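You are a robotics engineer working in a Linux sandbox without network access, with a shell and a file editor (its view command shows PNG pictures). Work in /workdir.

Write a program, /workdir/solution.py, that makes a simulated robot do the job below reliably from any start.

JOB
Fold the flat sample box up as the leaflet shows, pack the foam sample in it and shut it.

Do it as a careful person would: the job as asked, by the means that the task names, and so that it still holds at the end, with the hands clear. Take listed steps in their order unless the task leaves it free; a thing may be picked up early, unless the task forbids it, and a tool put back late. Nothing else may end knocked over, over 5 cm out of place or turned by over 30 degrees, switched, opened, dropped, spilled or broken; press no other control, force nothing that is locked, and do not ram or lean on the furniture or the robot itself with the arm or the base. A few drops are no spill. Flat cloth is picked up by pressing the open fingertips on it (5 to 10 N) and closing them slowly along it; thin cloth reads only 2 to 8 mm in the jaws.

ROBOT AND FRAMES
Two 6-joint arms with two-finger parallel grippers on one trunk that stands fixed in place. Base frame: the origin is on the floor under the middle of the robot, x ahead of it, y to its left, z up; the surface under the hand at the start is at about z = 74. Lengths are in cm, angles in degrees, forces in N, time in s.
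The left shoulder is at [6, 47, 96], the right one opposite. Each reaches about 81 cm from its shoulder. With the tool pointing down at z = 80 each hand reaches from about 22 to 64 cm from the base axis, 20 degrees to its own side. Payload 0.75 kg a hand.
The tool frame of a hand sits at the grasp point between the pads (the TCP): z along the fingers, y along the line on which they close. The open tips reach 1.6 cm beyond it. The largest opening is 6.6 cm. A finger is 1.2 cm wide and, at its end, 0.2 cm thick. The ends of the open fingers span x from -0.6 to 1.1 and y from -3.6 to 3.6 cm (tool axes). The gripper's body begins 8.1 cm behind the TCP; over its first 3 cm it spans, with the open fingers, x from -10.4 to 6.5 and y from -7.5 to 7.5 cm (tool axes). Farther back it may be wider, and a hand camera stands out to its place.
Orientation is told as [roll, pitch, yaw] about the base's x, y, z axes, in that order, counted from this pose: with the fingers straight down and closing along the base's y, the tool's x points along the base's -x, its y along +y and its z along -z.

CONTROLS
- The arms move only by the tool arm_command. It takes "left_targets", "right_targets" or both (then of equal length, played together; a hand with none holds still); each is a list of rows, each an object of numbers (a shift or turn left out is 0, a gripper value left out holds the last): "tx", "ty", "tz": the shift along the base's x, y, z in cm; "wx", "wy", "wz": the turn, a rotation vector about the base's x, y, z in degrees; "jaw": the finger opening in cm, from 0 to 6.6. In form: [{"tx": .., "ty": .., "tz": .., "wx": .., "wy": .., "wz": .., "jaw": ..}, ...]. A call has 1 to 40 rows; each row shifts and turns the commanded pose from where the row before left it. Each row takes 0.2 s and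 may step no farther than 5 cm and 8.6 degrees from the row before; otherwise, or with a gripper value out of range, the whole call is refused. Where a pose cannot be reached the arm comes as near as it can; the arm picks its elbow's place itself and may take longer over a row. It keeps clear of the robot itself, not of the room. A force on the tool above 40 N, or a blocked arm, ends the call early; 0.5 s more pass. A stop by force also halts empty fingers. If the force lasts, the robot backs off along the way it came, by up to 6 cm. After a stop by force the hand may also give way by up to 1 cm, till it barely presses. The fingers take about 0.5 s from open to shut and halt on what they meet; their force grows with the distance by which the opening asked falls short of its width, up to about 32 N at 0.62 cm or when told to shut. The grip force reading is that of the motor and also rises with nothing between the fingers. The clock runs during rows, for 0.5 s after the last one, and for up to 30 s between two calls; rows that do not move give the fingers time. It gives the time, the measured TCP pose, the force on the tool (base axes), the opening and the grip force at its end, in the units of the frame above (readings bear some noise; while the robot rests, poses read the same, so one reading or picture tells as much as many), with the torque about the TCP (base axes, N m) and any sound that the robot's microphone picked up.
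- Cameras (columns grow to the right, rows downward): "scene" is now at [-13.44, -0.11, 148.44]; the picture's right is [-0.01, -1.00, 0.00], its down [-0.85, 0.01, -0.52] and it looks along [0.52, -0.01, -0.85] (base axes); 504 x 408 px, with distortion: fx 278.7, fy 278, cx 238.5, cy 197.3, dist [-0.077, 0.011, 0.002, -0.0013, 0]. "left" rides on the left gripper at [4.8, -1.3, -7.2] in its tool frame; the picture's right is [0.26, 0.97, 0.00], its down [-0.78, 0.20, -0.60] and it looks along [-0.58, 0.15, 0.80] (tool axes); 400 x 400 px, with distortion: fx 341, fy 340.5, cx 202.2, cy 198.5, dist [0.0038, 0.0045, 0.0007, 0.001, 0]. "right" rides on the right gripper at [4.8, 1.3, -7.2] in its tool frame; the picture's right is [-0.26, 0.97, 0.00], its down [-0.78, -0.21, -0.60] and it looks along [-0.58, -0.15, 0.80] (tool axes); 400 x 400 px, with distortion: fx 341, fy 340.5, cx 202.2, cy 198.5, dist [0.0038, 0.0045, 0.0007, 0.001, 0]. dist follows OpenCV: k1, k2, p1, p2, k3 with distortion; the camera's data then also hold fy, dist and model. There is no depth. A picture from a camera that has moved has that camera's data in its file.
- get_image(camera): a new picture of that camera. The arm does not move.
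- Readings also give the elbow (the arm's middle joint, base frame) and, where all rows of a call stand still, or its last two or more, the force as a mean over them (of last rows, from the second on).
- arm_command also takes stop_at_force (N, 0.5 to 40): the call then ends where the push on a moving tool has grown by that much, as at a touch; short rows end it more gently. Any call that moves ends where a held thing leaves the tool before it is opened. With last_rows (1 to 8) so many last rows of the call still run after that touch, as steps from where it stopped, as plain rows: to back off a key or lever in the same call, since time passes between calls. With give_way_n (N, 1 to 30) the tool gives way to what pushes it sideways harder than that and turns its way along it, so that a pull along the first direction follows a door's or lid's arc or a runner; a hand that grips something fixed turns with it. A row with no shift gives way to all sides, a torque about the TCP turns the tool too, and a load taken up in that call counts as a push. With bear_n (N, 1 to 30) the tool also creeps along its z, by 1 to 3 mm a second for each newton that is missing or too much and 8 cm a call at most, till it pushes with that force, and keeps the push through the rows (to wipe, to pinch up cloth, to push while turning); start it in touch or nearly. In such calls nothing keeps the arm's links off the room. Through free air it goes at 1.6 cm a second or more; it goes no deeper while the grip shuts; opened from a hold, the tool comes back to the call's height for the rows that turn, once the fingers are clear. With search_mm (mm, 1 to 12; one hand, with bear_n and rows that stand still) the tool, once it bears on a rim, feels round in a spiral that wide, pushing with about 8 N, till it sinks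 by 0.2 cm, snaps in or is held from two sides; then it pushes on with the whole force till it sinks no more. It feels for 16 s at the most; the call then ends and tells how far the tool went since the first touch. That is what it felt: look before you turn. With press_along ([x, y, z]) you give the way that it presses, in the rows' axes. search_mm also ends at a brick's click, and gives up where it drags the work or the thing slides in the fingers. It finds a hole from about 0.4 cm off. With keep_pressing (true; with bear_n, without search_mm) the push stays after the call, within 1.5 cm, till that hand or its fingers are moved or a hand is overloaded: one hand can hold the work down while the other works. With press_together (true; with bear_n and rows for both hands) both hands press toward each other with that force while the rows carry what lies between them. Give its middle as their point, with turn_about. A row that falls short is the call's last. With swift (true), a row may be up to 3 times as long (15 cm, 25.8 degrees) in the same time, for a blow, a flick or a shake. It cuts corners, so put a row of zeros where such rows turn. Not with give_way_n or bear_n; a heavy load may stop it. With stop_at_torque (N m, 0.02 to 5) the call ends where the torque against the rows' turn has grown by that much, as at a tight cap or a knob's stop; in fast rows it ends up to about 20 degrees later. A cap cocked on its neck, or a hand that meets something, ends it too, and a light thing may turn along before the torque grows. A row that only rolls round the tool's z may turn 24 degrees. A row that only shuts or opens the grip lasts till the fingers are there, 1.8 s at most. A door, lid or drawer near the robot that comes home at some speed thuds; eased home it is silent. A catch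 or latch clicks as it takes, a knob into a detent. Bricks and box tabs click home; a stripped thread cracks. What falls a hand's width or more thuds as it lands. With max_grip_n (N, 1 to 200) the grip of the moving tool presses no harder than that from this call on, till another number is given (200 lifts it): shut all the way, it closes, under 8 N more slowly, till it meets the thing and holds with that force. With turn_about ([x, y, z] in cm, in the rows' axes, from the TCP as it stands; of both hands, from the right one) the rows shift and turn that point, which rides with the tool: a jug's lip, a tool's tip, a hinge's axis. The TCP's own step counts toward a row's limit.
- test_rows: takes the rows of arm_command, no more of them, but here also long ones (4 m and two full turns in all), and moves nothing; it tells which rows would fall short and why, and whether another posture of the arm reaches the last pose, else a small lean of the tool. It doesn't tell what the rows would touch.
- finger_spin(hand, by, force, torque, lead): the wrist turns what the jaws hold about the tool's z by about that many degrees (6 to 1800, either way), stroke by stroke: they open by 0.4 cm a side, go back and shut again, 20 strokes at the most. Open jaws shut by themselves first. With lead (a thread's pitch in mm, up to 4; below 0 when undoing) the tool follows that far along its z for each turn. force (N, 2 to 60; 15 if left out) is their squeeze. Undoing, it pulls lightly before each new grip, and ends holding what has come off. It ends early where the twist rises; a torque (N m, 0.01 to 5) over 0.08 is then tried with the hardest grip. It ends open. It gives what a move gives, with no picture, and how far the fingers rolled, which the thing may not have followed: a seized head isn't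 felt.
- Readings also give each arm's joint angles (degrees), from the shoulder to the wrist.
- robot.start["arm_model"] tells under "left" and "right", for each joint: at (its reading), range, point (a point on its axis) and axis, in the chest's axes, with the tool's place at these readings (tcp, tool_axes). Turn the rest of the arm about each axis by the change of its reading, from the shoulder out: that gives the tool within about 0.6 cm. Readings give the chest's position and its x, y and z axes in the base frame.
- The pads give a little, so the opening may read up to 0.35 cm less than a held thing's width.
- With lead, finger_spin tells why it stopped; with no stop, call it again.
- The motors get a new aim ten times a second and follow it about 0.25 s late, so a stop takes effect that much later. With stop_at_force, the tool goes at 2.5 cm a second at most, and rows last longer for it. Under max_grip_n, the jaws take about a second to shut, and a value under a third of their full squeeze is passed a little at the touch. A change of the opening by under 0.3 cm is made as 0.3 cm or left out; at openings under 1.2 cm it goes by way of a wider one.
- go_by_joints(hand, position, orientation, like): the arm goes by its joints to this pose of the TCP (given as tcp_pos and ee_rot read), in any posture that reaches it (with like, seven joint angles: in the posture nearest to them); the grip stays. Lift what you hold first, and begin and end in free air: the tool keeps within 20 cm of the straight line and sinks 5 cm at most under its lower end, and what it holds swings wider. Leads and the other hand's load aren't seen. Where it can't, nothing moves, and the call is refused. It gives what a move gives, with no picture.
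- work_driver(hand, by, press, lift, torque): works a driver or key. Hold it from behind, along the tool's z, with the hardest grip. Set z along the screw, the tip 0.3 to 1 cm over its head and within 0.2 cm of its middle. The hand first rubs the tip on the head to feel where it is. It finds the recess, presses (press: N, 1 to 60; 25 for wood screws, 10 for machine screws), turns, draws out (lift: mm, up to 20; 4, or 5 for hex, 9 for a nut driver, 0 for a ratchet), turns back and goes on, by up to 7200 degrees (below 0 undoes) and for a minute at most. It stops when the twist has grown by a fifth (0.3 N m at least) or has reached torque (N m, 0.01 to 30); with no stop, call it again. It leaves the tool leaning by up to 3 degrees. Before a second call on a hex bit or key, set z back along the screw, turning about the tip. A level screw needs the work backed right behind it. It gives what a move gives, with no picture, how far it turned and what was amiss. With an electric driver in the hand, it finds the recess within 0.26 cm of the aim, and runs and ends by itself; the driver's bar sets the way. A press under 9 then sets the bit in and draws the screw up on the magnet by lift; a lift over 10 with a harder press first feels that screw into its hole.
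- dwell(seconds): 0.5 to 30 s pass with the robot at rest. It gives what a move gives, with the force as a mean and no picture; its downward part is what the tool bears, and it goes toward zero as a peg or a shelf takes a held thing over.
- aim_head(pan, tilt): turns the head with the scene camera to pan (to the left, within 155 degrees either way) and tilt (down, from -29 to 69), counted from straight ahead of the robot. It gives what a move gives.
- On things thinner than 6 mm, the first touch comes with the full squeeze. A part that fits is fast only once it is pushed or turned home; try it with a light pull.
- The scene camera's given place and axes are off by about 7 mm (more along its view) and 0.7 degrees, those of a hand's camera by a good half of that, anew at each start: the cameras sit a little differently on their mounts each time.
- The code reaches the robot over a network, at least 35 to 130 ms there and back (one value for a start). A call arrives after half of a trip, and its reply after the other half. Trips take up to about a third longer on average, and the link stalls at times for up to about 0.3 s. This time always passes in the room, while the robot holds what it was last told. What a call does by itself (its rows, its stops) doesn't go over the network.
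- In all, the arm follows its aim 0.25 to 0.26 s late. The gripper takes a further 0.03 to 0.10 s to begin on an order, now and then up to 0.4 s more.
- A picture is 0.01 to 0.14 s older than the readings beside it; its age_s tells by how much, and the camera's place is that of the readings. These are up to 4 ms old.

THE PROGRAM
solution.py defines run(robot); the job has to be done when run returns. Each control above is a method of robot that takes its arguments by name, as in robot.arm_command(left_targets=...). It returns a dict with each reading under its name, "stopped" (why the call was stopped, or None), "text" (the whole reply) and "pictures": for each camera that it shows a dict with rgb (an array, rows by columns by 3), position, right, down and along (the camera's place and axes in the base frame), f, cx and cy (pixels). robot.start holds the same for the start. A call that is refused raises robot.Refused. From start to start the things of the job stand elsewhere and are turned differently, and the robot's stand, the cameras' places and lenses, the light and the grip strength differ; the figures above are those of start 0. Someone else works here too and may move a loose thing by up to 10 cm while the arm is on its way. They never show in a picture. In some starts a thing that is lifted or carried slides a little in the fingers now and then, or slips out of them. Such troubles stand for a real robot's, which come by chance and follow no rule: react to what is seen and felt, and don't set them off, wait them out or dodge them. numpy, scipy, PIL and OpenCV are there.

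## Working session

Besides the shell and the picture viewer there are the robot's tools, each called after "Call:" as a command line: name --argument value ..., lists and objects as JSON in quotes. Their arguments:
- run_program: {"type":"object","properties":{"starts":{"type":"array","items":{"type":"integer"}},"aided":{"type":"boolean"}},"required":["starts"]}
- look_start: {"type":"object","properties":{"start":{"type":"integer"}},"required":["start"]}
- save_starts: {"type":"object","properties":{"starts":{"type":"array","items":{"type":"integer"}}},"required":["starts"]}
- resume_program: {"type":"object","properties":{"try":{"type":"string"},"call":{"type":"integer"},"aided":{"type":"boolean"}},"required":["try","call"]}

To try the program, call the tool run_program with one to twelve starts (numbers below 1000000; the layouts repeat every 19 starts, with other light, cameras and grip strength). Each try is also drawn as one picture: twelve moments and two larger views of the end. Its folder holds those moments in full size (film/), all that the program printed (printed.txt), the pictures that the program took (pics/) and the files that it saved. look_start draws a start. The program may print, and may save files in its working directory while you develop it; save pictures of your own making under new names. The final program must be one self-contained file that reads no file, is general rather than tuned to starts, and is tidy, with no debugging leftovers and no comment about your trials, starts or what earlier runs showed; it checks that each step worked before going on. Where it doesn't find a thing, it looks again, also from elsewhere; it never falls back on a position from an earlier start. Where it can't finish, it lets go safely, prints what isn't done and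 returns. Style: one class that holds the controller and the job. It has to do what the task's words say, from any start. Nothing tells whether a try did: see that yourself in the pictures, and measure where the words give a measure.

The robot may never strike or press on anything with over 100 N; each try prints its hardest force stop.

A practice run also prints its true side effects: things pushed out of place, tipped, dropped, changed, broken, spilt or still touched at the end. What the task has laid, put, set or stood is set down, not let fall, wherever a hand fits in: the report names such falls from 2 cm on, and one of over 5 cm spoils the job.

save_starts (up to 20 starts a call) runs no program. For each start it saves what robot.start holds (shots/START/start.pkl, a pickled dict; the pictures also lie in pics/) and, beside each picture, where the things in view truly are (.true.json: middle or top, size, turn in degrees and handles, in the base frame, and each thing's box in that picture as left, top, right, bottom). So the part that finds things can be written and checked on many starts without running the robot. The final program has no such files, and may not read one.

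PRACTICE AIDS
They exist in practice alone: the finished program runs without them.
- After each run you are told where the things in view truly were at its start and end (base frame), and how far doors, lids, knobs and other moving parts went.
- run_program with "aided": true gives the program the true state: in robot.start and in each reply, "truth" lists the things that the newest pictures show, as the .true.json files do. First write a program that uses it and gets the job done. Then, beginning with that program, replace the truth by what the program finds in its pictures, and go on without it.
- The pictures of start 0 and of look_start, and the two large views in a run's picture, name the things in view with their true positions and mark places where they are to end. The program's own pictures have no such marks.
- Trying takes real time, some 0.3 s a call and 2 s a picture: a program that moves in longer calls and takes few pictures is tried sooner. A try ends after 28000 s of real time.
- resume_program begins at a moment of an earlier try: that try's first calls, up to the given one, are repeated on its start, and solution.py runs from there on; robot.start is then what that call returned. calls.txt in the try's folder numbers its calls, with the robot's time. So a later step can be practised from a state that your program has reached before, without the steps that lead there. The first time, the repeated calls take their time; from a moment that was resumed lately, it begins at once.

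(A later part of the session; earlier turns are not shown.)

View /tmp/b.png

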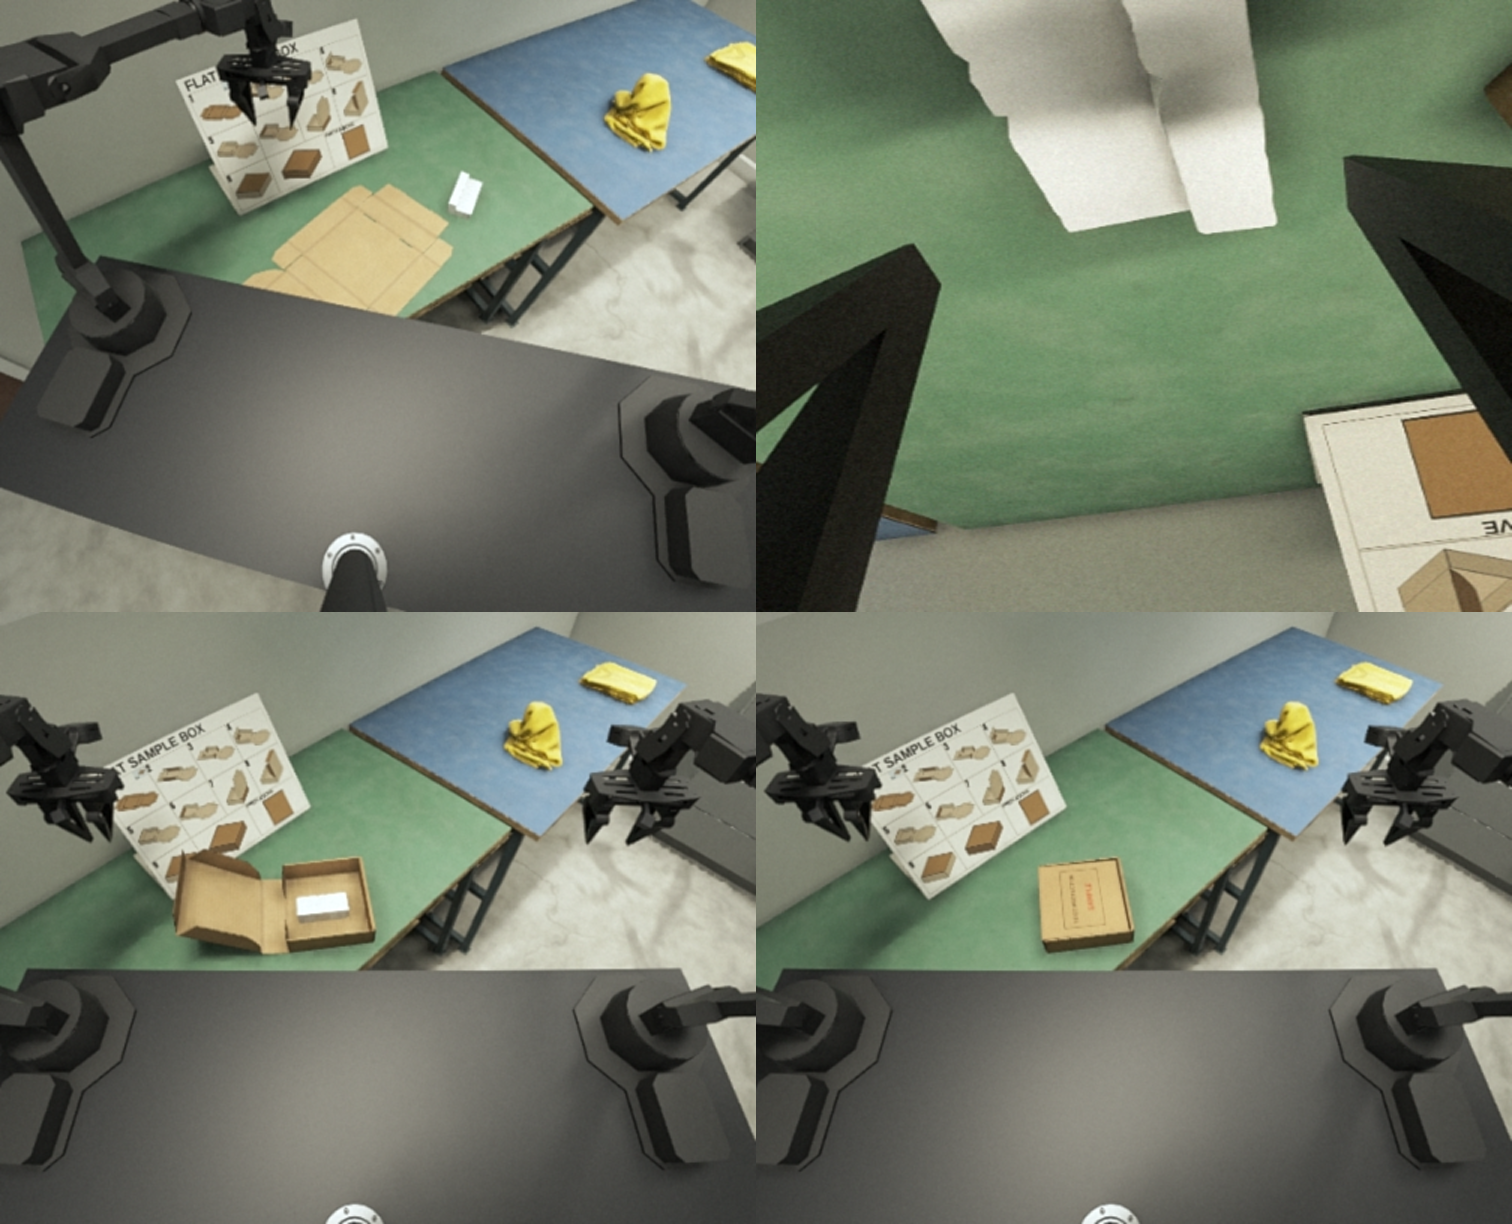

